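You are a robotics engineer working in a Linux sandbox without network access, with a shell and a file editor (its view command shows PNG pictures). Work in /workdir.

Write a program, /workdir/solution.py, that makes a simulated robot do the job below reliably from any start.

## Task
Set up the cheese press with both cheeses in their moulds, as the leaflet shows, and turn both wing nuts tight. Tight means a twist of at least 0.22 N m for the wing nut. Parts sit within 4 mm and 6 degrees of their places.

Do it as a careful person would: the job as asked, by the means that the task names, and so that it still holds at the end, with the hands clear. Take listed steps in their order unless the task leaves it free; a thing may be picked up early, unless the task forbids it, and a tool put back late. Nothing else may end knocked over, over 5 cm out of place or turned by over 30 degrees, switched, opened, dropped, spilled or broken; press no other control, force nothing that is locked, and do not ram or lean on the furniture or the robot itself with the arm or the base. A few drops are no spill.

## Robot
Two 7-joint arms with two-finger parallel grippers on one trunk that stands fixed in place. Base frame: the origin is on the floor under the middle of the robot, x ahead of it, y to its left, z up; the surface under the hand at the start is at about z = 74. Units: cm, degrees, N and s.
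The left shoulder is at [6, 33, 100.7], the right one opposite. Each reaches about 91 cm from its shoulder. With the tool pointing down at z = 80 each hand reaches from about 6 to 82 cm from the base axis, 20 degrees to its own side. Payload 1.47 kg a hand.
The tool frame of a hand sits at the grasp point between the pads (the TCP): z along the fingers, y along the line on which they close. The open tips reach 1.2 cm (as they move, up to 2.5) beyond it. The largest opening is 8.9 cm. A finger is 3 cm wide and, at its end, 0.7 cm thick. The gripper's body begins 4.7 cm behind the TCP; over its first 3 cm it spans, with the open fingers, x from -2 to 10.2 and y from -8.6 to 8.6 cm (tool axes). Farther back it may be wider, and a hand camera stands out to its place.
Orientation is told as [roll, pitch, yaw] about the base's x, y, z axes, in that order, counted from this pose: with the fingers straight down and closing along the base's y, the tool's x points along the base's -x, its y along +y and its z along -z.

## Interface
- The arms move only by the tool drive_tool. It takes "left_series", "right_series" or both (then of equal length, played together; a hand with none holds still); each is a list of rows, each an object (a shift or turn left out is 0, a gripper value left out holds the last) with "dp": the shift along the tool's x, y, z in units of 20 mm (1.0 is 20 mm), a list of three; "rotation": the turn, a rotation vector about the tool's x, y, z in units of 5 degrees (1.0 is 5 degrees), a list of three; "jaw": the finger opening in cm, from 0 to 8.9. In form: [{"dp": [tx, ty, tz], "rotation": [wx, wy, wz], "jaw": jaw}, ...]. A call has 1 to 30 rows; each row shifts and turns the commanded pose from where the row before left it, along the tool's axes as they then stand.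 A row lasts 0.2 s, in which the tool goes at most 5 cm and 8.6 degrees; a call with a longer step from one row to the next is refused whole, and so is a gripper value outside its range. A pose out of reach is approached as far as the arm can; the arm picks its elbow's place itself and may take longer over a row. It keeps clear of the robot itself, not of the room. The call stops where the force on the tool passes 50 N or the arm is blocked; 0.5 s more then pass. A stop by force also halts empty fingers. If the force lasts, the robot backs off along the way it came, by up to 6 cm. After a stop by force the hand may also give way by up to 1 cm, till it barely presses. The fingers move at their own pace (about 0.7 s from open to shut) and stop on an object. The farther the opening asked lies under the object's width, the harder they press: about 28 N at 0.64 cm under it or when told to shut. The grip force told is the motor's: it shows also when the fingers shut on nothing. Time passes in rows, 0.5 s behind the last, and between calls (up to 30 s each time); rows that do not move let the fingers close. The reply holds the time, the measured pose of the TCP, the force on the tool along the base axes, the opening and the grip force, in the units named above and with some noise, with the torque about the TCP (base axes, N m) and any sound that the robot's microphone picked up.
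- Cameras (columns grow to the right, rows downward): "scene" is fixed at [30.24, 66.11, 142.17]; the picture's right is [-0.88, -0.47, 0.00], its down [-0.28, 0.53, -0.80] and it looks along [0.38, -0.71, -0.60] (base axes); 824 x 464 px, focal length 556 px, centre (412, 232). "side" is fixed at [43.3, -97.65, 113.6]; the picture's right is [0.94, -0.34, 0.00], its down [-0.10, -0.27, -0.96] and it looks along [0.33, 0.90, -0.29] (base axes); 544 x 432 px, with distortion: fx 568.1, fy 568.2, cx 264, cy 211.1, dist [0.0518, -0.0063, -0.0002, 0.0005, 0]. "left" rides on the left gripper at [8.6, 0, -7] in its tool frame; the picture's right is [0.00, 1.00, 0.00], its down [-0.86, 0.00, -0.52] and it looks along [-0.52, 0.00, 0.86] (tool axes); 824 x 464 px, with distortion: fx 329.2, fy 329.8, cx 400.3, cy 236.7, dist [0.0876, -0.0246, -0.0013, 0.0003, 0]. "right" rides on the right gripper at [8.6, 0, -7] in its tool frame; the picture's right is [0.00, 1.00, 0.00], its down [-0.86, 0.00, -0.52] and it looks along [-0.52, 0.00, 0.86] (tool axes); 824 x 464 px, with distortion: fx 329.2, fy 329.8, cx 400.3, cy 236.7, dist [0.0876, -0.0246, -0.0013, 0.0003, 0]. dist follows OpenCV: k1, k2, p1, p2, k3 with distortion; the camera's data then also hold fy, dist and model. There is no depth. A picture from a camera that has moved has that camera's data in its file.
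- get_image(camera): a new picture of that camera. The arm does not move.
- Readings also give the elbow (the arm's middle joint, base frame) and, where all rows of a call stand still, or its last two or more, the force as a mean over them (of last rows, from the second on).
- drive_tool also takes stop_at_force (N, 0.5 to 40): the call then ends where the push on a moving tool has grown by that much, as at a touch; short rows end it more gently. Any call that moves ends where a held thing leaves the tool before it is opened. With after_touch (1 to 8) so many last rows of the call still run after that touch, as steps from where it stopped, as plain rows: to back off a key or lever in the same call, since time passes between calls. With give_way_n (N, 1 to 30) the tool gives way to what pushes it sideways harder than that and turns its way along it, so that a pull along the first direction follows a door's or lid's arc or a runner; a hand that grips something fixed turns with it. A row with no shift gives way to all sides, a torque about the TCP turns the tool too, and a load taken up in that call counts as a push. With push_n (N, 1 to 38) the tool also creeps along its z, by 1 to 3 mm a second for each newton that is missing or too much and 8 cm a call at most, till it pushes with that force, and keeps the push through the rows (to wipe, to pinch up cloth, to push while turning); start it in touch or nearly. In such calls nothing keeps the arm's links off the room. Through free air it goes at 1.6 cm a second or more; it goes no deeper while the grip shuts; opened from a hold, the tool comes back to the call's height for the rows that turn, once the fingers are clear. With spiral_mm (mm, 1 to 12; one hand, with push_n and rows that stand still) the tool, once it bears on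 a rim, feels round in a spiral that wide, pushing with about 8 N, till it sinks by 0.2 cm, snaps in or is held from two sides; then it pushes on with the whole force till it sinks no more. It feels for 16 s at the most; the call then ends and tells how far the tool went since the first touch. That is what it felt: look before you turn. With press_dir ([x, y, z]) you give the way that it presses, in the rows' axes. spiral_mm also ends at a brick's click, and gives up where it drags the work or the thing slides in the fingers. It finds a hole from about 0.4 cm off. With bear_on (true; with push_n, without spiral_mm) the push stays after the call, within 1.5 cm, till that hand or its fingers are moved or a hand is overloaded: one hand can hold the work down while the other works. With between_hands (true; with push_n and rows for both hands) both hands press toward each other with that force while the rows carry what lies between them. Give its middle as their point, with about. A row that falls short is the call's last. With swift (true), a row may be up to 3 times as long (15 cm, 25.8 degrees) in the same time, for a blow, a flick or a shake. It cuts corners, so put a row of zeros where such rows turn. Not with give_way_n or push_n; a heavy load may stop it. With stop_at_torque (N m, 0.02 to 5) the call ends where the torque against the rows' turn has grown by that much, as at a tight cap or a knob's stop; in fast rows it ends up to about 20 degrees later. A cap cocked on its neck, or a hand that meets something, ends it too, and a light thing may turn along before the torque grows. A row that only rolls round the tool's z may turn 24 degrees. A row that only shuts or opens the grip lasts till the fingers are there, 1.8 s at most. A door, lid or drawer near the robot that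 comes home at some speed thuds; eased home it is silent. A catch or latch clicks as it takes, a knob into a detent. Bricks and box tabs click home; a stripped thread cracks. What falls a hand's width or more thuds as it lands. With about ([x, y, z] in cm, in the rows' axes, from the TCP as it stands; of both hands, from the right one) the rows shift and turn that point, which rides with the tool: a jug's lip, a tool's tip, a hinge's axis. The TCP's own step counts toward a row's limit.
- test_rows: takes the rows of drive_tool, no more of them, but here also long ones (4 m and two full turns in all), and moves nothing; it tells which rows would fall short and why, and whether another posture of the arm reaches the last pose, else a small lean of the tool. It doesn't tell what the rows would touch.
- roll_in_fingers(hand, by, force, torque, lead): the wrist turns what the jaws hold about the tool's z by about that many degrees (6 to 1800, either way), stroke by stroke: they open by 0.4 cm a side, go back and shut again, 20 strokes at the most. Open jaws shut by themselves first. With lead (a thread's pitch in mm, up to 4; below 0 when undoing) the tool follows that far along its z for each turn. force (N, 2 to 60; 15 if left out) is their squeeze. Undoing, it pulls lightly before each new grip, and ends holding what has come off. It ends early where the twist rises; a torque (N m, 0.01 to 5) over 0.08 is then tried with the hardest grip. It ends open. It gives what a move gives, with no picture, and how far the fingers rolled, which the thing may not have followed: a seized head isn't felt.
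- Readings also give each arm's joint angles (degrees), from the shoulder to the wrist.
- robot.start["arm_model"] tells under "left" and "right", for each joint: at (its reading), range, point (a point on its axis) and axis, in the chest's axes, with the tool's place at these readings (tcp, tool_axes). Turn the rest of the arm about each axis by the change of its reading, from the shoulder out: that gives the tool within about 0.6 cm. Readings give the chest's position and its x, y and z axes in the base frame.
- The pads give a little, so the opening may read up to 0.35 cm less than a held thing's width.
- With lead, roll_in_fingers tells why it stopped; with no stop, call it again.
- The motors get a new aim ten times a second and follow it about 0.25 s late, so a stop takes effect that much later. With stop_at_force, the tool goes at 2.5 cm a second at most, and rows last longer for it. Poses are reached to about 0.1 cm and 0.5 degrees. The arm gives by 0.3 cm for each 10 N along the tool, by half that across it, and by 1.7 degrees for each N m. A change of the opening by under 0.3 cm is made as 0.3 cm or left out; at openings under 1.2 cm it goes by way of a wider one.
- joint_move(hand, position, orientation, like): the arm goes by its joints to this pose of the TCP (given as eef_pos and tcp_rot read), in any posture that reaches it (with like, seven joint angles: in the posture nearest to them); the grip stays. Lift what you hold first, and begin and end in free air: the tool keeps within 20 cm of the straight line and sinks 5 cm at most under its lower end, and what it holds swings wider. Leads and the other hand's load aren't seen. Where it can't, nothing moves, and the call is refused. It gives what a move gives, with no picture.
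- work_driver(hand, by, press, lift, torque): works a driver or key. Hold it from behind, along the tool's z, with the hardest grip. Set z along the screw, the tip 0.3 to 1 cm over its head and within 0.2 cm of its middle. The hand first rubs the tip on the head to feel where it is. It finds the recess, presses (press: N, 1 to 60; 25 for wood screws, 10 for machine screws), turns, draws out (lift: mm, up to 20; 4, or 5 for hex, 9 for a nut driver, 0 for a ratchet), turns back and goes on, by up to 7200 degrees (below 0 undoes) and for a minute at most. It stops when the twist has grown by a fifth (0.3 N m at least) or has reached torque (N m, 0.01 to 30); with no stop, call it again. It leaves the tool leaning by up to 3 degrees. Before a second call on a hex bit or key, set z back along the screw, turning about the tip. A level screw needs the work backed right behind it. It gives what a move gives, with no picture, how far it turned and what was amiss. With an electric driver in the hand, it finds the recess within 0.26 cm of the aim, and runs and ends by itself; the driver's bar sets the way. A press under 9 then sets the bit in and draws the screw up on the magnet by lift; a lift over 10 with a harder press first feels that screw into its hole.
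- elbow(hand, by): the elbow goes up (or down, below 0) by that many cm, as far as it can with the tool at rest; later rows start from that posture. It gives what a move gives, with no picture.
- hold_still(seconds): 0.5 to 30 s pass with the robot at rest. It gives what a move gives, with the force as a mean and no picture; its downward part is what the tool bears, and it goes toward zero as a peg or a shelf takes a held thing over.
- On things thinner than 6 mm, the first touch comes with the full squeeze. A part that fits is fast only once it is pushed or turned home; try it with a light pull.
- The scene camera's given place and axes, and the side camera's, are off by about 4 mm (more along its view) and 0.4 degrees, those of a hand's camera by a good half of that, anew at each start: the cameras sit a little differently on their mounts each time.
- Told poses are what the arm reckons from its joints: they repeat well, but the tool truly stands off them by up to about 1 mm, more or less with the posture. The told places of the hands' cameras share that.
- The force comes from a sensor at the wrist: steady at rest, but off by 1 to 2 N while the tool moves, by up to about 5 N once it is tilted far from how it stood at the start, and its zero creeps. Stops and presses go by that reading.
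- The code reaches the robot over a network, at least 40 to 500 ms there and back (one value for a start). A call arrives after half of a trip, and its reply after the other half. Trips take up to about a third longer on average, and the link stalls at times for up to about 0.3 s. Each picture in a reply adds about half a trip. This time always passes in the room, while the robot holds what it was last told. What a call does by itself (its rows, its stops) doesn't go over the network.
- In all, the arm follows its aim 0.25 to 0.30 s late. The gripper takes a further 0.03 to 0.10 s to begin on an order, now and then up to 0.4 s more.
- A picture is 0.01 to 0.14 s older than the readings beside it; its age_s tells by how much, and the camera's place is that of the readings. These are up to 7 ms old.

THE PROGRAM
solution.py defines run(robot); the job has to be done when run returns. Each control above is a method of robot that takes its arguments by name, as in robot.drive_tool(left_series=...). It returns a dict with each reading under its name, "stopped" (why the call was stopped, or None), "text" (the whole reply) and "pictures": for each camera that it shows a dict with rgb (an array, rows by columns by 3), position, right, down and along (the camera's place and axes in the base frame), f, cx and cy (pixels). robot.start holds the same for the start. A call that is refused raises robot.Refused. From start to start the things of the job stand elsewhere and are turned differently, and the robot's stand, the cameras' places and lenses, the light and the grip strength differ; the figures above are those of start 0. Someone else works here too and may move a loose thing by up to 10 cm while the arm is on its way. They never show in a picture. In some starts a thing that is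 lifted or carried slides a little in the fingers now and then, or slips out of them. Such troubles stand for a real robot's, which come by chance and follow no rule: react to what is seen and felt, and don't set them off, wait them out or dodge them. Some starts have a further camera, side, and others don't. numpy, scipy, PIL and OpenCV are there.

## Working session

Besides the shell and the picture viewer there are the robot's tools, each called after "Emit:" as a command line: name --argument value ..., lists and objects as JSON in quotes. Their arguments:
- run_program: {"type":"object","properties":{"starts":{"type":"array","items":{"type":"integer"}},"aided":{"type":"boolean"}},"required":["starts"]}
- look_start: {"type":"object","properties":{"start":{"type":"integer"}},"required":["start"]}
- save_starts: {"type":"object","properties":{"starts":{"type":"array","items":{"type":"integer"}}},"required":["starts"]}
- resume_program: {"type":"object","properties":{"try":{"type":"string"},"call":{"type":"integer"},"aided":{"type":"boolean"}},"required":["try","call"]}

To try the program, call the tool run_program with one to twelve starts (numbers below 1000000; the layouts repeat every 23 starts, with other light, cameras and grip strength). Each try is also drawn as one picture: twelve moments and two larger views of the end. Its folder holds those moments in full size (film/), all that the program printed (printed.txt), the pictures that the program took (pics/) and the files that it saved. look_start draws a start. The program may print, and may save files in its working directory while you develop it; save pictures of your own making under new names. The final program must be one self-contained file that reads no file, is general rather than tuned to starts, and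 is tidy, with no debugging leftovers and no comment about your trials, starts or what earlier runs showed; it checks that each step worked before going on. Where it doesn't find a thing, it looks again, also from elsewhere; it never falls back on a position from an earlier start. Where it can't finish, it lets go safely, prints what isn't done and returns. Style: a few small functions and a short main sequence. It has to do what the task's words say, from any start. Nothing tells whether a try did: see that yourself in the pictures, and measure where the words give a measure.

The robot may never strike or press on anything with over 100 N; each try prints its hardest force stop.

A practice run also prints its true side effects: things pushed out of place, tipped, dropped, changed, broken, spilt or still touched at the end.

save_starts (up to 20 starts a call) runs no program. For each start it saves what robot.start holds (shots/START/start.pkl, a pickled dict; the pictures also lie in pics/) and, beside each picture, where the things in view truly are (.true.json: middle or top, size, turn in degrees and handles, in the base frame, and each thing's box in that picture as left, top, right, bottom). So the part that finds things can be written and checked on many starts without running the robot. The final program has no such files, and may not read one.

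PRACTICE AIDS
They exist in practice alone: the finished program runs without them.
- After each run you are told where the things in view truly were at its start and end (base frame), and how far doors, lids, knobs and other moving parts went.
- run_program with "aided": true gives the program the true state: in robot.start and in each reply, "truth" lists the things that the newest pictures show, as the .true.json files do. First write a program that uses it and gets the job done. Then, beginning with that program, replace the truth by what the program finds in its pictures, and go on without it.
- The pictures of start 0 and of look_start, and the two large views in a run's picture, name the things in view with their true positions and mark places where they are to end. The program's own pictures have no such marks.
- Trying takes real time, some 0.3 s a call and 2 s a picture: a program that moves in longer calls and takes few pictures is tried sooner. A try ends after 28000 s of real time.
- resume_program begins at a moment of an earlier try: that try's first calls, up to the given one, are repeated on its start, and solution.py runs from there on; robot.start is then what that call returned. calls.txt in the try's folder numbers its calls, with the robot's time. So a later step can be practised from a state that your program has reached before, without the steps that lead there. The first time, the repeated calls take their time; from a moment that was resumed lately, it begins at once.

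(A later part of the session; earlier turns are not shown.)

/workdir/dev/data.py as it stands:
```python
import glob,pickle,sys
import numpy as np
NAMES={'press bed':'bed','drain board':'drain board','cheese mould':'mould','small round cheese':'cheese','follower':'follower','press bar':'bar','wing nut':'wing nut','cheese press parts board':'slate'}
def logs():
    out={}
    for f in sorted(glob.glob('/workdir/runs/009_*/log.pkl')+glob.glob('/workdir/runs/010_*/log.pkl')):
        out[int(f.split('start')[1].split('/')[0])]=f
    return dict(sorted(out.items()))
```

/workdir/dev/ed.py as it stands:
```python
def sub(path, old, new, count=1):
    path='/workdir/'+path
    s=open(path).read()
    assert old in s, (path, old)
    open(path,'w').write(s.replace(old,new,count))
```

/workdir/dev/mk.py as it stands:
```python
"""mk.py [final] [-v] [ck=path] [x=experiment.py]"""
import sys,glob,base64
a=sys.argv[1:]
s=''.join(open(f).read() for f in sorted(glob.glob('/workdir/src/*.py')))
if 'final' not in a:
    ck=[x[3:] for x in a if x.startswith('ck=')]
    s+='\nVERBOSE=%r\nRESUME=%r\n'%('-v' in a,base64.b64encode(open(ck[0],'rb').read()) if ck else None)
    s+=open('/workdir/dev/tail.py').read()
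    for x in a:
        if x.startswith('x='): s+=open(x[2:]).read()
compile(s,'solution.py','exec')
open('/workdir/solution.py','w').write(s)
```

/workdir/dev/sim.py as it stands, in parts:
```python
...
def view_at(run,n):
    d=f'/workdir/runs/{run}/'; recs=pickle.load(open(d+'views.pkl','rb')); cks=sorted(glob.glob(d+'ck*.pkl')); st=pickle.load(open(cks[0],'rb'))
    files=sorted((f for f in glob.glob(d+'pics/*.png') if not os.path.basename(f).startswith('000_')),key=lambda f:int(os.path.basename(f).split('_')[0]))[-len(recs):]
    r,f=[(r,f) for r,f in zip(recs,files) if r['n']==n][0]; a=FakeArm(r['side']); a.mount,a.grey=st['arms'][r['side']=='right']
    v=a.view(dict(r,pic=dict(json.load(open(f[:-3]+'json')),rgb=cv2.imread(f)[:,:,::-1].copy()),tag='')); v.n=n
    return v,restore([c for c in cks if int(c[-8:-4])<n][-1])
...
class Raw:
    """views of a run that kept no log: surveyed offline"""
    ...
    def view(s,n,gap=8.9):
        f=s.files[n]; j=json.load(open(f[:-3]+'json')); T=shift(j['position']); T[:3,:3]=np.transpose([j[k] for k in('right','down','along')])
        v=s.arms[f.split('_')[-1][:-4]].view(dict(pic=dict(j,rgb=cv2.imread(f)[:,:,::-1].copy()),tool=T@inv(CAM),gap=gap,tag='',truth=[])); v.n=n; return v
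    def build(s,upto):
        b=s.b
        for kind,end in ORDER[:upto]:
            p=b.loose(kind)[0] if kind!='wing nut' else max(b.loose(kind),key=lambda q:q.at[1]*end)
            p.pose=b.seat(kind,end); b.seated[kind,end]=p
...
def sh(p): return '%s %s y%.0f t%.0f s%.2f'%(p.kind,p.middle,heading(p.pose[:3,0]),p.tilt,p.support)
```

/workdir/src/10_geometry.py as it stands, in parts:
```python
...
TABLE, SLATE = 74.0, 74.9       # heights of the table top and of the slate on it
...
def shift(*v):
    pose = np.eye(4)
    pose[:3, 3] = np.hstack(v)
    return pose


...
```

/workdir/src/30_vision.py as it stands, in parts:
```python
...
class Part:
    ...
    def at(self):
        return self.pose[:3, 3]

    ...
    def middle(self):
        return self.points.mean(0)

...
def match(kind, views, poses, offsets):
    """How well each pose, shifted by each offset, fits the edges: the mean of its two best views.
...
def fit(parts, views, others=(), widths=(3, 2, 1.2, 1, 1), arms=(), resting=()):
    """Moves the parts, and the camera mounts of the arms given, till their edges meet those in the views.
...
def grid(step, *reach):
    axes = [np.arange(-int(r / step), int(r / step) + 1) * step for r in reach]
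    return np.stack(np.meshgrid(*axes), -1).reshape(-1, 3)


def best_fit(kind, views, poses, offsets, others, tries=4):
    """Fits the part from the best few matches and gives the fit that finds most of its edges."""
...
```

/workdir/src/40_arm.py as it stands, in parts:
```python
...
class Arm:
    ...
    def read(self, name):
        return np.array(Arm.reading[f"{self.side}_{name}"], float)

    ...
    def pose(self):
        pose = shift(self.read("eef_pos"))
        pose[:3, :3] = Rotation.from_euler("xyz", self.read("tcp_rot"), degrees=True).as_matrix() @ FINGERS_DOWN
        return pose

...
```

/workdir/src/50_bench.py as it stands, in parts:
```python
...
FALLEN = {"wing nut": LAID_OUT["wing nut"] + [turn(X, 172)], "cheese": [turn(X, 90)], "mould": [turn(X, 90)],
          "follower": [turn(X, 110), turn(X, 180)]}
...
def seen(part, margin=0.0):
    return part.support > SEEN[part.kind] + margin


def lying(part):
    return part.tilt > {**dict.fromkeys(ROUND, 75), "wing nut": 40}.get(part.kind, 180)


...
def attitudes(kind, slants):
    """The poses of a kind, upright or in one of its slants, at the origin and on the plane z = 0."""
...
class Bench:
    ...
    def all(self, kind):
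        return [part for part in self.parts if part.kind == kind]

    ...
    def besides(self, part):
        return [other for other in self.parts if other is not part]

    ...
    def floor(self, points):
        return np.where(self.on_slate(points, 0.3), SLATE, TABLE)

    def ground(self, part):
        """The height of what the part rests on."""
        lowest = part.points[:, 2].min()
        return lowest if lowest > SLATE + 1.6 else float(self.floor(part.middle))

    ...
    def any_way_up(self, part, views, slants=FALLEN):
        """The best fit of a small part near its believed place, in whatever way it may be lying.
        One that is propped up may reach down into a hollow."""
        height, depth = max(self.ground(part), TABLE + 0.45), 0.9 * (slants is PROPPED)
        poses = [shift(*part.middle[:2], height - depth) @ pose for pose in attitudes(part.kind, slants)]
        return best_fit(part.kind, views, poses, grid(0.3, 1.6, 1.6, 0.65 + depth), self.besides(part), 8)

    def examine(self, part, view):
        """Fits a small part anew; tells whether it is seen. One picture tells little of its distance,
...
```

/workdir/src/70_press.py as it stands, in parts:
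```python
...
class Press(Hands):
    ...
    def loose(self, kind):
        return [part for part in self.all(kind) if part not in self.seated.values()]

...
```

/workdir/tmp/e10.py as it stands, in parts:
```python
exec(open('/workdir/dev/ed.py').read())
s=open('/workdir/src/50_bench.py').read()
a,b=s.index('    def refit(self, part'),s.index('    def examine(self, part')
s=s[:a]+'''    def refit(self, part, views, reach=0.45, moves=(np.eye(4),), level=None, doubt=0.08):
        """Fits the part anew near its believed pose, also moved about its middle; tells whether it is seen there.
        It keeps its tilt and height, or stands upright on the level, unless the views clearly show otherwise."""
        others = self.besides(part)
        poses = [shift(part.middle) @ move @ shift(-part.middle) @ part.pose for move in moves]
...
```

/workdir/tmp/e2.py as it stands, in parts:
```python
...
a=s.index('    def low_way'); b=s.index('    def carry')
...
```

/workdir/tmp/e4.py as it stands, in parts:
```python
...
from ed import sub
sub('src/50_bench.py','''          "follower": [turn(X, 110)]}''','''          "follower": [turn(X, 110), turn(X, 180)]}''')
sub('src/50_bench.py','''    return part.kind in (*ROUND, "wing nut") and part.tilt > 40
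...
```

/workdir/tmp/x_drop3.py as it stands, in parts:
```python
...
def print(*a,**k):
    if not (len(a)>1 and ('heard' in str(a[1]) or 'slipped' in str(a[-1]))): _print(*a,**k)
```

View /workdir/tmp/ev38b.png

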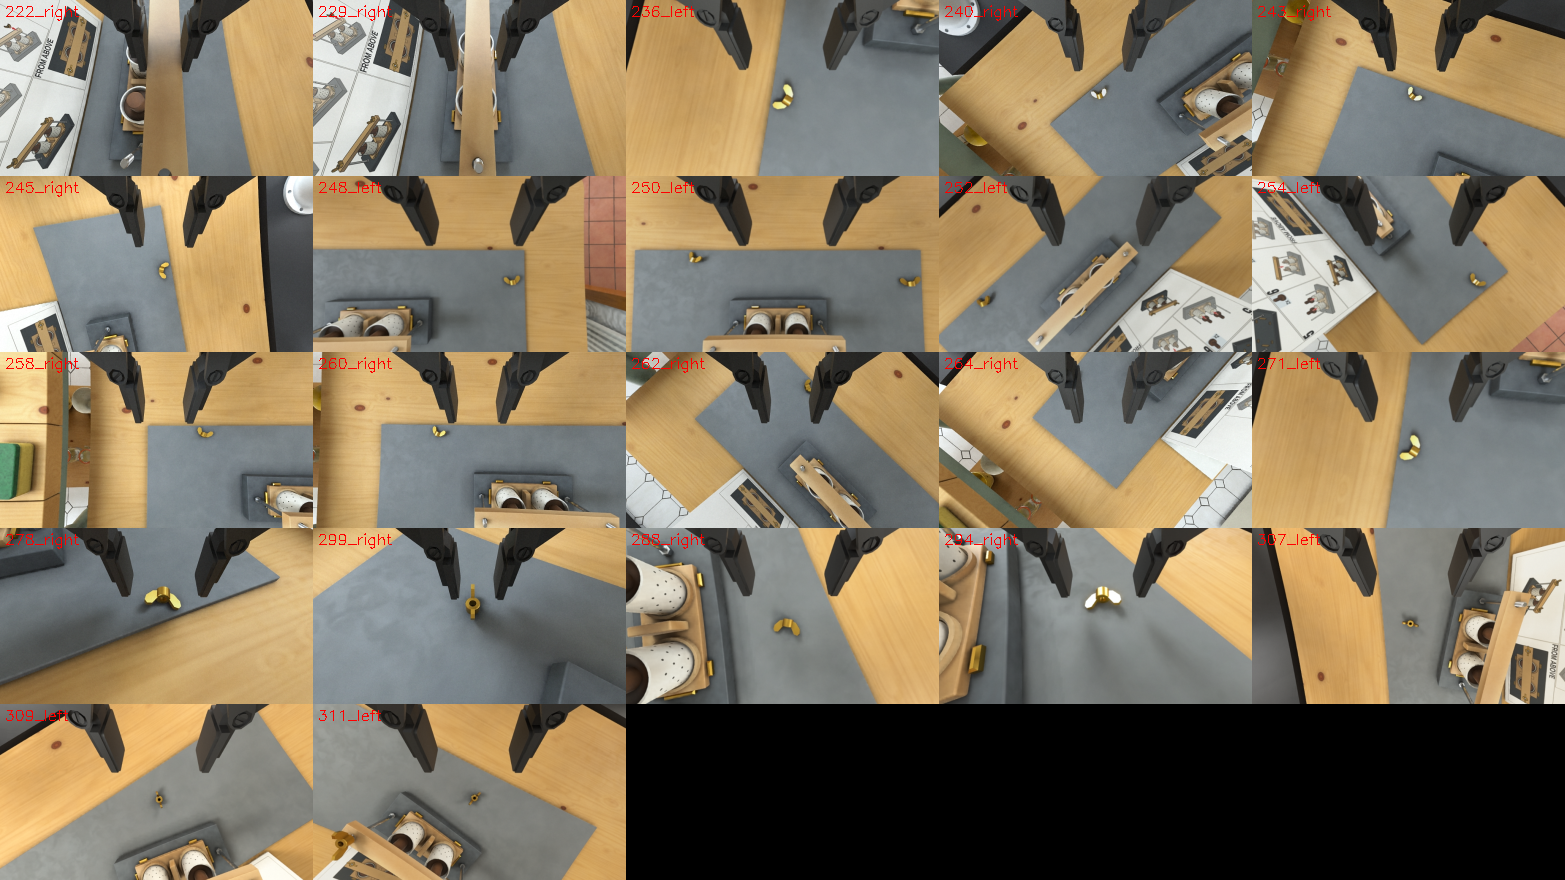

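```bash
cd /workdir && cat > tmp/n38.py <<'E'
exec(open('/workdir/dev/sim.py').read())
R=Raw('038_start2019'); b=R.b; R.build(8)
nut=min(b.all('wing nut'),key=lambda p:p.at[1]); print('believed',sh(nut)); first=nut.pose
for n,gap in ((236,7),(271,7),(278,6.2)):
    v=R.view(n,gap); nut.pose=first
    f=b.any_way_up(nut,[v]); print(n,'any way',sh(f),end=' | ')
    ok=b.examine(nut,v); print(ok,sh(nut))
for dx,dy in ((.1,0),(0,.1),(-.1,0),(0,-.1),(.15,.15)):
    for n in (236,271):
        v=R.view(n,7); nut.pose=shift(dx,dy,0)@first; ok=b.examine(nut,v); print(n,dx,dy,ok,sh(nut))
E
OMP_NUM_THREADS=1 timeout 550 python3 tmp/n38.py
```

```text
believed wing nut [ 46.35 -18.99  75.84] y-114 t89 s0.83
236 any way wing nut [ 44.8  -18.93  76.35] y146 t170 s0.43 | False wing nut [ 46.35 -18.99  75.84] y-114 t89 s0.83
271 any way wing nut [ 45.14 -18.53  75.61] y-24 t178 s0.49 | False wing nut [ 46.35 -18.99  75.84] y-114 t89 s0.83
278 any way wing nut [ 46.27 -19.32  75.75] y-114 t91 s0.91 | True wing nut [ 46.24 -19.3   75.82] y-114 t92 s0.91
236 0.1 0 True wing nut [ 46.16 -19.25  75.82] y-113 t88 s0.85
271 0.1 0 True wing nut [ 46.19 -19.23  75.82] y-113 t88 s0.87
236 0 0.1 False wing nut [ 46.35 -18.89  75.84] y-114 t89 s0.87
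271 0 0.1 False wing nut [ 46.35 -18.89  75.84] y-114 t89 s0.87
236 -0.1 0 True wing nut [ 46.16 -19.25  75.82] y-113 t88 s0.84
271 -0.1 0 True wing nut [ 46.19 -19.23  75.82] y-113 t88 s0.87
236 0 -0.1 False wing nut [ 46.35 -19.09  75.84] y-114 t89 s0.87
271 0 -0.1 True wing nut [ 46.19 -19.23  75.82] y-113 t88 s0.87
236 0.15 0.15 True wing nut [ 46.16 -19.25  75.82] y-113 t88 s0.85
271 0.15 0.15 True wing nut [ 46.19 -19.23  75.82] y-113 t88 s0.86
```

```bash
cd /workdir && cat tmp/n1.py; sed -n 1,12p dev/ed.py; head -c 900 dev/off.py; cat > tmp/n39.py <<'E'
exec(open('/workdir/dev/sim.py').read())
R=Raw('038_start2019'); b=R.b; R.build(8)
nut=min(b.all('wing nut'),key=lambda p:p.at[1]); first=nut.pose
v=R.view(236,7)
poses=[shift(*nut.middle[:2],74.9)@p for p in attitudes('wing nut',FALLEN)]; off=grid(0.3,1.6,1.6,0.65)
sc=match('wing nut',[v],poses,off)
for _ in range(14):
    i,j=np.unravel_index(sc.argmax(),sc.shape); s=sc[i,j]; sc[i,norm(off-off[j],axis=1)<.5]=0
    p=Part('wing nut',shift(off[j])@poses[i]); a=sh(p); fit([p],[v],b.besides(nut)); print('%.0f'%s,a[9:],'->',sh(p)[9:])
E
OMP_NUM_THREADS=1 timeout 550 python3 tmp/n39.py
```

```text
exec(open('/workdir/dev/sim.py').read())
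rng=np.random.default_rng(0)
for run in sys.argv[1:]:
    L=open(f'/workdir/runs/{run}/log.txt').read().split('\n'); out=[]; last=''
    for l in L:
        w=l.split()
        if len(w)==3 and w[2] in('take','inspect','insert','recover','release'): last=w[2]
        m=re.match(r'\s*(\d+).*refit wing nut \[(.*?)\].*tilt (\d+)',l)
        if m and last in('take','inspect'):
            last=''; n=int(m[1]); at=np.array(m[2].split(),float)
            if at[2]>78: continue
            v,p=view_at(run,n); t=min((t for t in v.rec['truth'] if t['name']=='wing nut'),key=lambda t:norm(t['centre']-at))
            nut=min(p.loose('wing nut'),key=lambda q:norm(q.at-at)) if len(p.loose('wing nut'))==1 else p.all('wing nut')[int(np.argmin([norm(q.at-at) for q in p.all('wing nut')]))]
            c=np.array(t['centre']); nut.pose=shift(*(c[:2]+rng.normal(0,.3,2)),float(p.floor(c)))
            ok=p.examine(nut,v); out.append('%d>%.0f(%.2f)%s'%(t['tilt'],nut.tilt,nut.support,'' if abs(nut.tilt-t['tilt'])<20 and ok else '!!%d'%n))
    print(run,' '.join(out),flush=True)
def sub(path, old, new, count=1):
    path='/workdir/'+path
    s=open(path).read()
    assert old in s, (path, old)
    open(path,'w').write(s.replace(old,new,count))
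import sys,time,pickle; sys.path[:0]=['/workdir/dev']
from data import *
import glob
for f in sorted(glob.glob('/workdir/src/[1-8]*.py')): exec(compile(open(f).read(),f,'exec'))
np.set_printoptions(suppress=True,linewidth=200,precision=2)
class FakeArm:
    def __init__(s,side): s.side=side; s.mount=np.eye(4); s.robot=s; s.load=None
    def get_image(s,camera): return {'pictures':{camera:s.rec['pic']}}
    def view(s,rec):
        s.rec=rec; s.pose=rec['tool']; s.gap=rec['gap']; v=View(s); v.rec=rec; v.tag=rec['tag']; return v
def load(k):
    L=pickle.load(open(logs()[k],'rb')); arms={s:FakeArm(s) for s in('left','right')}
    V=[arms[l['side']].view(l) for l in L]
    for a in arms.values(): a.grey=np.median([v.grey() for v in V if v.arm is a and v.tag=='survey'],0)
    return arms,V
MID={'bed':7.55,'drain board':1.9,'mould':2.8,'cheese':1.8,'follower':2.4,'bar':.8,'wing nut':1.2,'slat60 [ 46.35 -19.29  76.4 ] y30 t172 s0.00 -> [ 46.34 -19.28  77.2 ] y29 t176 s0.39
58 [ 46.35 -19.29  77.  ] y30 t172 s0.00 -> [ 46.36 -19.26  77.25] y28 t176 s0.42
58 [ 45.15 -18.69  75.8 ] y-15 t172 s0.00 -> [ 44.95 -18.87  79.16] y-7 t173 s0.38
57 [ 46.35 -19.29  75.8 ] y30 t172 s0.00 -> [ 46.28 -19.34  75.83] y27 t176 s0.33
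56 [ 45.15 -18.69  76.4 ] y-15 t172 s0.00 -> [ 44.96 -18.87  79.22] y-6 t173 s0.41
55 [ 47.85 -19.89  76.4 ] y-30 t172 s0.00 -> [ 47.92 -19.79  76.58] y-24 t176 s0.26
54 [ 46.35 -19.29  76.11] y30 t0 s0.00 -> [ 46.28 -19.37  75.61] y30 t2 s0.31
54 [ 44.85 -18.99  76.1 ] y150 t172 s0.00 -> [ 44.8  -18.93  76.35] y146 t170 s0.43
54 [ 47.85 -19.89  75.8 ] y-30 t172 s0.00 -> [ 47.89 -19.81  75.9 ] y-25 t177 s0.27
54 [ 47.85 -19.89  77.  ] y-30 t172 s0.00 -> [ 47.91 -19.79  77.19] y-24 t176 s0.26
54 [ 44.85 -18.99  76.1 ] y-15 t172 s0.00 -> [ 44.9  -18.93  78.79] y-19 t170 s0.44
54 [ 44.85 -18.99  76.7 ] y-15 t172 s0.00 -> [ 44.91 -18.92  78.9 ] y-19 t170 s0.44
54 [ 45.15 -18.69  77.  ] y-15 t172 s0.00 -> [ 44.96 -18.86  79.33] y-6 t173 s0.41
53 [ 46.35 -19.29  75.21] y30 t0 s0.00 -> [ 46.28 -19.37  75.47] y30 t3 s0.32
```

```bash
cd /workdir && cat > tmp/n40.py <<'E'
exec(open('/workdir/dev/sim.py').read())
rng=np.random.default_rng(int(sys.argv[1]))
def A(b,part,v): return b.any_way_up(part,[v])
def groups(b,part,slants):
    height=max(b.ground(part),TABLE+.45)
    poses=[shift(*part.middle[:2],height)@p for p in attitudes(part.kind,slants)]
    return [[p for p in poses if (abs(p[2,2])<.7)==flat] for flat in (True,False)]
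def B(b,part,v,n=5):
    return max((best_fit(part.kind,[v],g,grid(.3,1.6,1.6,.65),b.besides(part),n) for g in groups(b,part,FALLEN)),key=lambda p:p.support)
tot={'A':0,'B':0,'n':0}
def judge(b,nut,v,c,tilt,tag,reps=2):
    for _ in range(reps):
        nut.pose=shift(*(c[:2]+rng.normal(0,.3,2)),float(b.floor(c))); r={k:f(b,nut,v) for k,f in (('A',A),('B',B))}
        bad={k:not(abs(p.tilt-tilt)<25 and seen(p)) for k,p in r.items()}; tot['n']+=1
        for k in bad: tot[k]+=bad[k]
        if any(bad.values()) or abs(r['A'].support-r['B'].support)>.15: print(tag,'true',tilt,*['%s t%.0f s%.2f'%(k,p.tilt,p.support) for k,p in r.items()],flush=True)
if sys.argv[1]=='0':
    R=Raw('038_start2019'); R.build(8); nut=min(R.b.all('wing nut'),key=lambda p:p.at[1])
    for n in (236,271): judge(R.b,nut,R.view(n,7),np.array([46.2,-19.25,75.8]),90,'2019:%d'%n,5)
    print(tot); tot.update(A=0,B=0,n=0)
t0=time.time()
for run in sys.argv[2:]:
    if time.time()-t0>480: break
    last=''
    for l in open(f'/workdir/runs/{run}/log.txt').read().split('\n'):
        w=l.split()
        if len(w)==3 and w[2] in('take','inspect','insert','recover','release'): last=w[2]
        m=re.match(r'\s*(\d+).*refit wing nut \[(.*?)\].*tilt (\d+)',l)
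        if m and last in('take','inspect'):
            last=''; n=int(m[1]); at=np.array(m[2].split(),float)
            if at[2]>78: continue
            v,p=view_at(run,n); t=min((t for t in v.rec['truth'] if t['name']=='wing nut'),key=lambda t:norm(t['centre']-at))
            nut=p.all('wing nut')[int(np.argmin([norm(q.at-at) for q in p.all('wing nut')]))]
            judge(p,nut,v,np.array(t['centre']),t['tilt'],run+':%d'%n,1)
print(tot,'%.0fs'%(time.time()-t0))
E
(OMP_NUM_THREADS=1 timeout 570 python3 tmp/n40.py 0 $(ls runs | grep -E '^03[45]_') > tmp/n40a.txt 2>&1 & OMP_NUM_THREADS=1 timeout 570 python3 tmp/n40.py 1 $(ls runs | grep -E '^03[16]_') > tmp/n40b.txt 2>&1 & wait); tail -n 25 tmp/n40a.txt; tail -n 20 tmp/n40b.txt
```

```text
2019:236 true 90 A t170 s0.45 B t88 s0.88
2019:271 true 90 A t4 s0.46 B t88 s0.91
{'A': 2, 'B': 0, 'n': 10}
035_start414:271 true 166 A t4 s0.80 B t4 s0.80
{'A': 1, 'B': 1, 'n': 99} 65s
{'A': 0, 'B': 0, 'n': 88} 59s
```

```bash
cd /workdir && cat tmp/s1.py && ls -d runs/036_* runs/033_* 2>/dev/null | tr '\n' ' ' && cat > tmp/n41.py <<'E'
exec(open('/workdir/tmp/n40.py').read().split("if sys.argv[1]=='0'")[0])
TN={v:k for k,v in NAMES.items()}
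t0=time.time()
for d in sorted(glob.glob('/workdir/runs/0[23]*/log.txt'))[::-1]:
    run=d.split('/')[-2]; last=''
    if time.time()-t0>450: break
    for l in open(d).read().split('\n'):
        w=l.split()
        if len(w)==3 and w[2] in('take','inspect','insert','recover','release'): last=w[2]
        m=re.match(r'\s*(\d+).*refit (cheese|mould|follower) \[(.*?)\].*tilt (\d+)',l)
        if m and last in('take','inspect'):
            last=''; n=int(m[1]); at=np.array(m[3].split(),float)
            if at[2]>80 or int(m[4])<60: continue
            try:
                v,p=view_at(run,n); t=min((t for t in v.rec['truth'] if NAMES.get(t['name'])==m[2]),key=lambda t:norm(t['centre']-at))
            except Exception as e: continue
            part=p.loose(m[2])[int(np.argmin([norm(q.at-at) for q in p.loose(m[2])]))]
            judge(p,part,v,np.array(t['centre']),t['tilt'],run+':%d %s'%(n,m[2]),2)
print(tot,'%.0fs'%(time.time()-t0))
E
OMP_NUM_THREADS=1 timeout 570 python3 tmp/n41.py 2 2>&1 | tail -n 30
```

```text
# offline: the near search on the pictures of dev runs
exec(open('/workdir/dev/sim.py').read())
for run in sys.argv[1:]:
    run,_,only=run.partition(':')
    L=open(f'/workdir/runs/{run}/log.txt').read().split('\n'); recs=pickle.load(open(f'/workdir/runs/{run}/views.pkl','rb')); done=0
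    for i,l in enumerate(L):
        m=re.match(r'\s*(\d+)\s+\d+\s+search (.*)',l)
        if not m or int(m[1])<30 or (only and m[1] not in only.split(',')): continue
        n,kind=int(m[1]),m[2]
        r=next((re.search(r'^\s*(\d+).*refit \D*\[(.*?)\]',x) for x in L[i:i+12] if ' refit ' in x),None)
        ns=[x['n'] for x in recs if n<x['n']<=int(r[1])]
        V=[view_at(run,k) for k in ns]; p=V[0][1]; V=[v for v,_ in V]
        for v in V: v.arm=V[0].arm
        at=np.array(r[2].split(),float); tr=list({(t['name'],tuple(t['centre'])):t for v in V for t in v.rec['truth']}.values())
        def off(q): e=err(q,tr); return 99 if e is None else norm(e[:3])
        lost=max(p.loose(kind) or p.all(kind),key=lambda q:(0.6<off(q)<99 or off(q)==99,-norm(q.at-at)*0+min(off(q),5)))
        lost.pose=put(lost.pose,at); t=time.time(); p.views_around=lambda x:V
        def ov(a): raise Trouble('overview')
        p.overview=ov
        try: p.search(lost); f=lost; print(run[:3],run[9:],n,kind,f.at,'t%.0f s%.2f'%(f.tilt,f.support),'err',err(f,tr),'%.0fs'%(time.time()-t),flush=True)
        except Trouble as e: print(run[:3],run[9:],n,kind,e,[(t['centre'],t['tilt']) for t in tr if NAMES.get(t['name'])==kind],flush=True)
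runs/033_start1002 runs/033_start1004 runs/033_start300 runs/033_start301 runs/033_start302 runs/033_start303 runs/033_start304 runs/033_start305 runs/033_start306 runs/033_start307 runs/036_start417 runs/036_start418 runs/036_start419 runs/036_start420 runs/036_start421 runs/036_start422 runs/036_start423 runs/036_start424 runs/036_start425 runs/036_start426 036_start423:76 cheese true 180 A t0 s0.89 B t0 s0.89
036_start423:76 cheese true 180 A t0 s0.89 B t0 s0.89
033_start1002:136 mould true 180 A t0 s0.94 B t0 s0.94
033_start1002:136 mould true 180 A t0 s0.94 B t0 s0.94
030_start8:198 cheese true 180 A t0 s0.89 B t0 s0.89
030_start8:198 cheese true 180 A t0 s0.89 B t0 s0.89
030_start7:101 cheese true 180 A t1 s0.89 B t1 s0.89
030_start7:101 cheese true 180 A t1 s0.89 B t1 s0.89
030_start5:139 cheese true 180 A t0 s0.89 B t0 s0.89
030_start5:139 cheese true 180 A t0 s0.89 B t0 s0.89
030_start13:156 cheese true 180 A t0 s0.89 B t0 s0.89
030_start13:156 cheese true 180 A t0 s0.89 B t0 s0.89
030_start1:101 cheese true 180 A t0 s0.88 B t0 s0.88
030_start1:101 cheese true 180 A t1 s0.88 B t1 s0.88
029_start1:125 cheese true 180 A t1 s0.89 B t1 s0.89
029_start1:125 cheese true 180 A t1 s0.89 B t1 s0.89
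029_start1:228 mould true 180 A t0 s0.95 B t0 s0.95
029_start1:228 mould true 180 A t0 s0.95 B t0 s0.95
029_start0:97 cheese true 180 A t3 s0.89 B t3 s0.89
029_start0:97 cheese true 180 A t3 s0.89 B t3 s0.89
024_start6:215 mould true 180 A t0 s0.90 B t0 s0.90
024_start6:215 mould true 180 A t0 s0.90 B t0 s0.90
{'A': 22, 'B': 22, 'n': 212} 66s
```

```bash
cd /workdir && RUNS="036_start419 036_start422 036_start423 036_start420 036_start425" && (OMP_NUM_THREADS=1 timeout 560 python3 tmp/s1.py $RUNS > tmp/s_old.txt 2>&1 &) ; sleep 15; python3 - <<'E'
exec(open('/workdir/dev/ed.py').read())
sub('src/50_bench.py','''        """The best fit of a small part near its believed place, in whatever way it may be lying.
        One that is propped up may reach down into a hollow."""''','''        """The best fit of a small part near its believed place, in whatever way it may be lying. One that is propped up
        may reach down into a hollow. Flat and steep poses are tried apart, so that neither crowds out the other."""''')
sub('src/50_bench.py','''        return best_fit(part.kind, views, poses, grid(0.3, 1.6, 1.6, 0.65 + depth), self.besides(part), 8)
''','''        groups = [[pose for pose in poses if (abs(pose[2, 2]) < 0.7) == flat] for flat in (True, False)]
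        offsets, others = grid(0.3, 1.6, 1.6, 0.65 + depth), self.besides(part)
        return max((best_fit(part.kind, views, group, offsets, others, 6) for group in groups), key=lambda p: p.support)
''')
E
awk 'length>120' src/*.py; OMP_NUM_THREADS=1 timeout 540 python3 tmp/s1.py $RUNS > tmp/s_new.txt 2>&1; sleep 5; paste -d'\n' <(cut -c1-150 tmp/s_old.txt) <(cut -c1-150 tmp/s_new.txt) | sed -E 's/ +/ /g' | awk 'NR%2{a=$0;next}{x=a;y=$0;sub(/ [0-9]+s$/,"",x);sub(/ [0-9]+s$/,"",y); if(x!=y){print "old",a; print "new",$0} else same++} END{print same" same"}'; wc -l tmp/s_old.txt tmp/s_new.txt
```

```text
25 same
  25 tmp/s_old.txt
  25 tmp/s_new.txt
  50 total
```

```bash
cd /workdir && OMP_NUM_THREADS=1 timeout 300 python3 tmp/n38.py | cut -c1-110 && python3 dev/mk.py final && diff tmp/bak/solution_037.py solution.py; rm -rf tmp/bak/src_039 && cp -r src tmp/bak/src_039 && cp solution.py tmp/bak/solution_039.py
```

```text
believed wing nut [ 46.35 -18.99  75.84] y-114 t89 s0.83
236 any way wing nut [ 46.17 -19.24  75.42] y-113 t88 s0.88 | True wing nut [ 46.16 -19.25  75.82] y-113 t88 s
271 any way wing nut [ 46.21 -19.22  75.45] y-113 t89 s0.91 | True wing nut [ 46.2  -19.23  75.82] y-113 t88 s
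278 any way wing nut [ 46.27 -19.32  75.75] y-114 t91 s0.91 | True wing nut [ 46.24 -19.3   75.82] y-114 t92 s
236 0.1 0 True wing nut [ 46.16 -19.25  75.82] y-113 t88 s0.85
271 0.1 0 True wing nut [ 46.19 -19.23  75.82] y-113 t88 s0.87
236 0 0.1 True wing nut [ 46.16 -19.26  75.82] y-113 t88 s0.85
271 0 0.1 True wing nut [ 46.19 -19.23  75.82] y-113 t88 s0.88
236 -0.1 0 True wing nut [ 46.16 -19.25  75.82] y-113 t88 s0.85
271 -0.1 0 True wing nut [ 46.19 -19.23  75.82] y-113 t88 s0.87
236 0 -0.1 True wing nut [ 46.16 -19.25  75.82] y-113 t88 s0.85
271 0 -0.1 True wing nut [ 46.19 -19.23  75.82] y-113 t88 s0.87
236 0.15 0.15 True wing nut [ 46.16 -19.25  75.82] y-113 t88 s0.85
271 0.15 0.15 True wing nut [ 46.19 -19.23  75.82] y-113 t88 s0.87
866,867c866,867
<         """The best fit of a small part near its believed place, in whatever way it may be lying.
<         One that is propped up may reach down into a hollow."""
---
>         """The best fit of a small part near its believed place, in whatever way it may be lying. One that is propped up
>         may reach down into a hollow. Flat and steep poses are tried apart, so that neither crowds out the other."""
870c870,872
<         return best_fit(part.kind, views, poses, grid(0.3, 1.6, 1.6, 0.65 + depth), self.besides(part), 8)
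---
>         groups = [[pose for pose in poses if (abs(pose[2, 2]) < 0.7) == flat] for flat in (True, False)]
>         offsets, others = grid(0.3, 1.6, 1.6, 0.65 + depth), self.besides(part)
>         return max((best_fit(part.kind, views, group, offsets, others, 6) for group in groups), key=lambda p: p.support)
```

Emit:
run_program --starts '[2020,2021,2022,2025,2028,2031,2034,2037,2040,2042]' --aided false

```text
start 2020: the program ran to its end; ended at 1021 s after 471 calls; force stops 0; side effects: none; picture: runs/039_start2020/film.png
truly, at the start (base frame, cm): press bed middle [67.9, 5.3, 82.4], turned -91.0 degrees; drain board middle [54.4, 5.5, 76.8], turned -91.0 degrees; cheese mould middle [76.7, 24.0, 77.7], turned 109.0 degrees; small round cheese middle [63.1, 26.4, 76.7], turned -91.0 degrees; follower middle [73.1, -14.8, 77.3], turned -91.0 degrees; cheese mould middle [72.0, 44.2, 77.7], turned 39.0 degrees; small round cheese middle [71.0, 34.6, 76.7], turned -146.0 degrees; follower middle [63.6, -14.7, 77.3], turned -91.0 degrees; press bar middle [64.7, -27.8, 75.7], turned 0.0 degrees; wing nut middle [55.2, 35.3, 75.8], turned -177.0 degrees; wing nut middle [45.6, -5.6, 74.9], turned -57.0 degrees; cheese press parts board middle [64.4, 5.3, 74.4], turned -91.0 degrees
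truly, at the end (base frame, cm): press bed middle [67.9, 5.3, 82.4], turned -91.0 degrees; drain board middle [67.9, 5.2, 79.5], turned -91.0 degrees; cheese mould middle [68.1, 10.0, 81.4], turned 157.0 degrees; small round cheese middle [68.0, 0.4, 80.4], turned -61.0 degrees; follower middle [68.0, 0.5, 84.6], turned -108.0 degrees; cheese mould middle [68.0, 0.5, 81.4], turned -51.0 degrees; small round cheese middle [68.1, 10.0, 80.4], turned -175.0 degrees; follower middle [68.1, 10.0, 84.6], turned -77.0 degrees; press bar middle [67.9, 5.2, 87.8], turned 89.0 degrees; wing nut middle [68.0, 16.9, 89.8], turned 167.0 degrees; wing nut middle [67.7, -6.3, 89.8], turned -76.0 degrees; coffee bean beaker middle [44.0, -70.0, 92.0], turned 90.0 degrees; sponge middle [58.5, -60.5, 89.6]

start 2021: the program ran to its end; ended at 1260 s after 500 calls; force stops 0; side effects: none; picture: runs/039_start2021/film.png
truly, at the start (base frame, cm): press bed middle [64.2, 11.4, 82.4], turned -92.0 degrees; drain board middle [50.5, 10.5, 76.8], turned -90.0 degrees; cheese mould middle [73.6, 30.7, 77.7], turned -1.0 degrees; small round cheese middle [59.0, 31.5, 76.7], turned -90.0 degrees; follower middle [69.4, -7.2, 77.3], turned -15.0 degrees; cheese mould middle [74.6, 41.9, 77.7], turned -25.0 degrees; small round cheese middle [58.0, 43.5, 76.7], turned 11.0 degrees; follower middle [60.0, -9.5, 77.3], turned -90.0 degrees; press bar middle [63.6, -27.3, 75.7], turned 13.0 degrees; wing nut middle [53.9, -3.0, 75.8], turned 105.0 degrees; wing nut middle [45.1, -10.5, 75.8], turned 5.0 degrees; coffee bean beaker middle [39.0, -65.0, 92.0], turned 90.0 degrees; sponge middle [53.5, -55.5, 89.6]; cheese press parts board middle [60.5, 10.5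, 74.4], turned -90.0 degrees; grounds cup middle [72.0, -68.0, 92.0], turned 90.0 degrees
truly, at the end (base frame, cm): press bed middle [64.2, 11.4, 82.4], turned -92.0 degrees; drain board middle [64.2, 11.3, 79.5], turned -93.0 degrees; cheese mould middle [64.0, 6.5, 81.4], turned -95.0 degrees; small round cheese middle [64.5, 16.1, 80.4], turned -60.0 degrees; follower middle [64.1, 6.5, 84.6], turned -47.0 degrees; cheese mould middle [64.5, 16.2, 81.4], turned 19.0 degrees; small round cheese middle [64.1, 6.6, 80.4], turned -33.0 degrees; follower middle [64.4, 16.2, 84.6], turned -78.0 degrees; press bar middle [64.3, 11.3, 87.8], turned 88.0 degrees; wing nut middle [64.7, 23.0, 89.8], turned 148.0 degrees; wing nut middle [63.7, -0.2, 89.8], turned 82.0 degrees; coffee bean beaker middle [39.0, -65.0, 92.0], turned 90.0 degrees; sponge middle [53.5, -55.5, 89.6]

start 2022: the program ran to its end; ended at 1209 s after 462 calls; force stops 0; side effects: none; picture: runs/039_start2022/film.png
truly, at the start (base frame, cm): press bed middle [62.1, -4.6, 82.4], turned 79.0 degrees; drain board middle [40.9, -13.7, 76.6], turned -2.0 degrees; cheese mould middle [71.0, 17.1, 77.7], turned -151.0 degrees; small round cheese middle [59.0, 16.5, 76.7], turned -90.0 degrees; follower middle [68.0, -24.1, 77.3], turned -69.0 degrees; cheese mould middle [72.6, 27.8, 77.7], turned 48.0 degrees; small round cheese middle [61.4, 32.5, 76.7], turned 13.0 degrees; follower middle [60.0, -24.5, 77.3], turned -90.0 degrees; press bar middle [65.5, -35.4, 75.7], turned -17.0 degrees; wing nut middle [39.6, 12.5, 74.9], turned -86.0 degrees; wing nut middle [47.0, -29.3, 75.8], turned 9.0 degrees; cheese press parts board middle [60.5, -4.5, 74.4],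 turned -90.0 degrees; sponge middle [53.5, -70.5, 89.6]; cheese press leaflet middle [87.7, -4.5, 87.3], turned -90.0 degrees
truly, at the end (base frame, cm): press bed middle [62.1, -4.6, 82.4], turned 79.0 degrees; drain board middle [62.1, -4.6, 79.5], turned -101.0 degrees; cheese mould middle [63.1, 0.2, 81.4], turned -90.0 degrees; small round cheese middle [61.3, -9.4, 80.4], turned -58.0 degrees; follower middle [61.1, -9.4, 84.6], turned -81.0 degrees; cheese mould middle [61.2, -9.4, 81.4], turned -32.0 degrees; small round cheese middle [63.2, 0.2, 80.4], turned 33.0 degrees; follower middle [63.1, 0.3, 84.6], turned -69.0 degrees; press bar middle [62.1, -4.5, 87.8], turned 79.0 degrees; wing nut middle [64.3, 6.8, 89.8], turned -110.0 degrees; wing nut middle [59.9, -16.0, 89.8], turned -62.0 degrees; sponge middle [53.5, -70.5, 89.6]; coffee bean beaker middle [39.0, -80.0, 92.0], turned 90.0 degrees

start 2025: the program ran to its end; ended at 1149 s after 534 calls; force stops 0; side effects: none; picture: runs/039_start2025/film.png
truly, at the start (base frame, cm): press bed middle [64.0, 0.5, 82.4], turned -90.0 degrees; drain board middle [44.7, -0.9, 76.8], turned 111.0 degrees; cheese mould middle [67.7, 22.2, 77.7], turned 50.0 degrees; small round cheese middle [59.0, 21.5, 76.7], turned -90.0 degrees; follower middle [72.5, -18.5, 77.3], turned 73.0 degrees; cheese mould middle [71.6, 36.5, 77.7], turned 169.0 degrees; small round cheese middle [59.0, 38.2, 76.7], turned -76.0 degrees; follower middle [60.0, -19.5, 77.3], turned -90.0 degrees; press bar middle [66.0, -34.9, 75.7], turned 154.0 degrees; wing nut middle [51.0, 33.5, 75.8], turned -142.0 degrees; wing nut middle [42.3, -16.1, 75.0], turned -72.0 degrees; cheese press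 parts board middle [60.5, 0.5, 74.4], turned -90.0 degrees
truly, at the end (base frame, cm): press bed middle [64.0, 0.5, 82.4], turned -90.0 degrees; drain board middle [64.1, 0.5, 79.5], turned 90.0 degrees; cheese mould middle [64.1, -4.3, 81.4], turned 2.0 degrees; small round cheese middle [64.1, 5.2, 80.4], turned -44.0 degrees; follower middle [64.2, -4.3, 84.6], turned 59.0 degrees; cheese mould middle [64.1, 5.2, 81.4], turned -130.0 degrees; small round cheese middle [64.1, -4.3, 80.4], turned -46.0 degrees; follower middle [64.1, 5.3, 84.6], turned -78.0 degrees; press bar middle [64.1, 0.6, 87.8], turned -90.0 degrees; wing nut middle [64.0, 12.1, 89.8], turned 149.0 degrees; wing nut middle [64.0, -11.1, 89.8], turned 69.0 degrees; sponge middle [53.5, -65.5, 89.6]; coffee bean beaker middle [39.0, -75.0, 92.0], turned 90.0 degrees

start 2028: the program ran to its end; ended at 1420 s after 549 calls; force stops 0; side effects: none; picture: runs/039_start2028/film.png
truly, at the start (base frame, cm): press bed middle [62.7, -9.8, 82.4], turned -89.0 degrees; drain board middle [45.0, -5.5, 76.8], turned 17.0 degrees; cheese mould middle [67.2, 10.0, 77.7], turned -56.0 degrees; small round cheese middle [58.4, 10.8, 76.7], turned -73.0 degrees; follower middle [70.1, -29.8, 77.3], turned -35.0 degrees; cheese mould middle [75.1, 21.4, 77.7], turned -95.0 degrees; small round cheese middle [66.8, 28.2, 76.7], turned 14.0 degrees; follower middle [59.1, -29.9, 77.3], turned -89.0 degrees; press bar middle [59.0, -49.0, 75.7], turned 134.0 degrees; wing nut middle [46.4, 17.4, 75.8], turned -147.0 degrees; wing nut middle [40.7, -33.2, 74.9], turned -148.0 degrees; cheese press parts board middle [59.2, -9.8, 74.4], turned -89.0 degrees
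truly, at the end (base frame, cm): press bed middle [62.7, -9.8, 82.4], turned -89.0 degrees; drain board middle [62.8, -9.7, 79.5], turned -89.0 degrees; cheese mould middle [62.9, -14.5, 81.4], turned -99.0 degrees; small round cheese middle [62.9, -14.5, 80.4], turned -86.0 degrees; follower middle [63.0, -14.5, 84.6], turned -48.0 degrees; cheese mould middle [62.8, -4.9, 81.4], turned -35.0 degrees; small round cheese middle [62.8, -4.9, 80.4], turned -9.0 degrees; follower middle [62.8, -4.8, 84.6], turned -72.0 degrees; press bar middle [62.8, -9.7, 87.8], turned -89.0 degrees; wing nut middle [62.5, 1.8, 89.8], turned 122.0 degrees; wing nut middle [63.0, -21.4, 89.8], turned -72.0 degrees; sponge middle [53.5, -75.5, 89.6]

start 2031: the program ran to its end; ended at 1205 s after 536 calls; force stops 0; side effects: none; picture: runs/039_start2031/film.png
truly, at the start (base frame, cm): press bed middle [64.0, 0.5, 82.4], turned -90.0 degrees; drain board middle [45.3, 0.4, 76.8], turned 37.0 degrees; cheese mould middle [69.5, 21.5, 77.7], turned -90.0 degrees; small round cheese middle [59.8, 18.8, 76.7], turned 29.0 degrees; follower middle [69.5, -19.5, 77.3], turned -90.0 degrees; cheese mould middle [76.5, 34.0, 77.7], turned 71.0 degrees; small round cheese middle [61.5, 33.1, 76.7], turned -128.0 degrees; follower middle [60.0, -19.5, 77.3], turned -90.0 degrees; press bar middle [61.9, -28.3, 75.7], turned 9.0 degrees; wing nut middle [52.6, 25.5, 75.8], turned -164.0 degrees; wing nut middle [40.4, -12.9, 74.9], turned -179.0 degrees; cheese press parts board middle [60.5, 0.5, 74.4], turned -90.0 degrees; cheese press leaflet middle [87.7, 0.5, 87.3], turned -90.0 degrees
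truly, at the end (base frame, cm): press bed middle [64.0, 0.5, 82.4], turned -90.0 degrees; drain board middle [64.1, 0.5, 79.5], turned -90.0 degrees; cheese mould middle [64.2, -4.3, 81.4], turned -156.0 degrees; small round cheese middle [64.2, 5.3, 80.4], turned 85.0 degrees; follower middle [64.2, -4.3, 84.6], turned -103.0 degrees; cheese mould middle [64.2, 5.3, 81.4], turned 129.0 degrees; small round cheese middle [64.2, -4.3, 80.4], turned -167.0 degrees; follower middle [64.2, 5.4, 84.6], turned -78.0 degrees; press bar middle [64.1, 0.5, 87.8], turned 90.0 degrees; wing nut middle [64.0, 12.1, 89.8], turned 106.0 degrees; wing nut middle [64.0, -11.1, 89.8], turned -78.0 degrees; coffee bean beaker middle [39.0, -75.0, 92.0], turned 90.0 degrees

start 2034: the program ran to its end; ended at 1147 s after 537 calls; force stops 0; side effects: none; picture: runs/039_start2034/film.png
truly, at the start (base frame, cm): press bed middle [63.1, -0.1, 82.4], turned -90.0 degrees; drain board middle [47.8, 27.3, 76.8], turned -79.0 degrees; cheese mould middle [68.5, 20.9, 77.7], turned -90.0 degrees; small round cheese middle [58.0, 20.8, 76.7], turned -90.0 degrees; follower middle [71.1, -18.6, 77.3], turned -62.0 degrees; cheese mould middle [74.0, 38.3, 77.7], turned -68.0 degrees; small round cheese middle [65.8, 35.1, 76.7], turned 178.0 degrees; follower middle [59.2, -20.1, 77.3], turned -90.0 degrees; press bar middle [64.3, -34.5, 75.7], turned -163.0 degrees; wing nut middle [41.3, -9.7, 74.9], turned 135.0 degrees; wing nut middle [42.8, -22.0, 75.8], turned -31.0 degrees; cheese press parts board middle [59.6, -0.1, 74.4], turned -90.0 degrees
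truly, at the end (base frame, cm): press bed middle [63.1, -0.1, 82.4], turned -90.0 degrees; drain board middle [63.2, -0.1, 79.5], turned -90.0 degrees; cheese mould middle [63.2, -4.8, 81.4], turned -137.0 degrees; small round cheese middle [63.3, -4.9, 80.4], turned -123.0 degrees; follower middle [63.2, -4.8, 84.6], turned -76.0 degrees; cheese mould middle [63.1, 4.7, 81.4], turned -5.0 degrees; small round cheese middle [63.2, 4.7, 80.4], turned 149.0 degrees; follower middle [63.2, 4.8, 84.6], turned -64.0 degrees; press bar middle [63.2, -0.1, 87.8], turned -90.0 degrees; wing nut middle [63.0, 11.5, 89.8], turned 137.0 degrees; wing nut middle [63.1, -11.7, 89.8], turned 100.0 degrees; sponge middle [53.5, -65.5, 89.6]; coffee bean beaker middle [39.0, -75.0, 92.0], turned 90.0 degrees

start 2037: the program ran to its end; ended at 1097 s after 518 calls; force stops 0; side effects: none; picture: runs/039_start2037/film.png
truly, at the start (base frame, cm): press bed middle [69.0, 0.5, 82.4], turned -90.0 degrees; drain board middle [51.3, 6.5, 76.8], turned 89.0 degrees; cheese mould middle [74.5, 21.5, 77.7], turned -90.0 degrees; small round cheese middle [64.0, 21.5, 76.7], turned -90.0 degrees; follower middle [74.5, -19.5, 77.3], turned -90.0 degrees; cheese mould middle [72.7, 35.1, 77.7], turned -48.0 degrees; small round cheese middle [81.2, 37.1, 76.7], turned -2.0 degrees; follower middle [66.0, -18.1, 77.3], turned 175.0 degrees; press bar middle [74.1, -29.3, 75.7], turned -10.0 degrees; wing nut middle [46.3, 18.8, 74.9], turned -124.0 degrees; wing nut middle [53.4, -23.8, 75.8], turned 82.0 degrees; cheese press parts board middle [65.5, 0.5, 74.4], turned -90.0 degrees
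truly, at the end (base frame, cm): press bed middle [69.0, 0.5, 82.4], turned -90.0 degrees; drain board middle [69.0, 0.5, 79.5], turned 90.0 degrees; cheese mould middle [69.1, 5.3, 81.4], turned -18.0 degrees; small round cheese middle [69.1, -4.3, 80.4], turned -34.0 degrees; follower middle [69.1, -4.3, 84.6], turned -105.0 degrees; cheese mould middle [69.1, -4.3, 81.4], turned -122.0 degrees; small round cheese middle [69.1, 5.3, 80.4], turned 5.0 degrees; follower middle [69.2, 5.4, 84.6], turned -169.0 degrees; press bar middle [69.1, 0.5, 87.8], turned 90.0 degrees; wing nut middle [69.0, 12.1, 89.8], turned 134.0 degrees; wing nut middle [69.0, -11.1, 89.8], turned 96.0 degrees; sponge middle [58.5, -65.5, 89.6]; coffee bean beaker middle [44.0, -75.0, 92.0], turned 90.0 degrees

start 2040: the program ran to its end; ended at 1076 s after 476 calls; force stops 0; side effects: none; picture: runs/039_start2040/film.png
truly, at the start (base frame, cm): press bed middle [69.0, -4.5, 82.4], turned -90.0 degrees; drain board middle [52.9, 1.4, 76.8], turned -64.0 degrees; cheese mould middle [72.5, 17.1, 77.7], turned 85.0 degrees; small round cheese middle [64.0, 16.5, 76.7], turned -90.0 degrees; follower middle [76.1, -24.7, 77.3], turned 3.0 degrees; cheese mould middle [64.4, 30.2, 77.7], turned 26.0 degrees; small round cheese middle [76.7, 33.6, 76.7], turned -80.0 degrees; follower middle [63.4, -23.5, 77.3], turned 43.0 degrees; press bar middle [71.6, -37.8, 75.7], turned 12.0 degrees; wing nut middle [50.9, 19.5, 75.8], turned 114.0 degrees; wing nut middle [45.3, -22.5, 74.9], turned 159.0 degrees; coffee bean beaker middle [44.0, -80.0, 92.0], turned 90.0 degrees; sponge middle [58.5, -70.5, 89.6]
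truly, at the end (base frame, cm): press bed middle [69.0, -4.5, 82.4], turned -90.0 degrees; drain board middle [69.0, -4.5, 79.5], turned -90.0 degrees; cheese mould middle [69.0, 0.3, 81.4], turned 149.0 degrees; small round cheese middle [69.1, -9.3, 80.4], turned -46.0 degrees; follower middle [69.1, -9.2, 84.6], turned -11.0 degrees; cheese mould middle [69.0, -9.2, 81.4], turned -67.0 degrees; small round cheese middle [69.0, 0.3, 80.4], turned -81.0 degrees; follower middle [69.0, 0.3, 84.6], turned 59.0 degrees; press bar middle [69.1, -4.5, 87.8], turned 90.0 degrees; wing nut middle [69.0, 7.1, 89.8], turned 138.0 degrees; wing nut middle [69.0, -16.1, 89.8], turned 88.0 degrees; sponge middle [58.5, -70.5, 89.6]; coffee bean beaker middle [44.0, -80.0, 92.0], turned 90.0 degrees

start 2042: the program ran to its end; ended at 1170 s after 499 calls; force stops 0; side effects: none; picture: runs/039_start2042/film.png
truly, at the start (base frame, cm): press bed middle [64.0, 5.5, 82.4], turned -90.0 degrees; drain board middle [45.7, 2.1, 76.8], turned -151.0 degrees; cheese mould middle [68.3, 23.9, 77.7], turned 95.0 degrees; small round cheese middle [59.0, 26.5, 76.7], turned -90.0 degrees; follower middle [68.2, -14.1, 77.3], turned 159.0 degrees; cheese mould middle [70.5, 42.9, 77.7], turned 45.0 degrees; small round cheese middle [68.1, 31.7, 76.7], turned 5.0 degrees; follower middle [59.8, -16.4, 77.3], turned -178.0 degrees; press bar middle [59.1, -28.7, 75.7], turned 180.0 degrees; wing nut middle [52.7, 43.6, 75.8], turned -80.0 degrees; wing nut middle [46.0, -18.9, 75.8], turned -114.0 degrees; cheese press parts board middle [60.5, 5.5, 74.4], turned -90.0 degrees
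truly, at the end (base frame, cm): press bed middle [64.0, 5.5, 82.4], turned -90.0 degrees; drain board middle [63.9, 5.6, 79.5], turned -90.0 degrees; cheese mould middle [64.0, 10.3, 81.4], turned -134.0 degrees; small round cheese middle [63.9, 0.8, 80.4], turned -48.0 degrees; follower middle [64.0, 0.8, 84.6], turned 147.0 degrees; cheese mould middle [63.9, 0.8, 81.4], turned -45.0 degrees; small round cheese middle [64.1, 10.3, 80.4], turned 51.0 degrees; follower middle [64.0, 10.4, 84.6], turned -162.0 degrees; press bar middle [64.1, 5.6, 87.8], turned -90.0 degrees; wing nut middle [64.0, 17.1, 89.8], turned 148.0 degrees; wing nut middle [64.0, -6.1, 89.8], turned -52.0 degrees; sponge middle [53.5, -60.5, 89.6]; coffee bean beaker middle [39.0, -70.0, 92.0], turned 90.0 degrees
```

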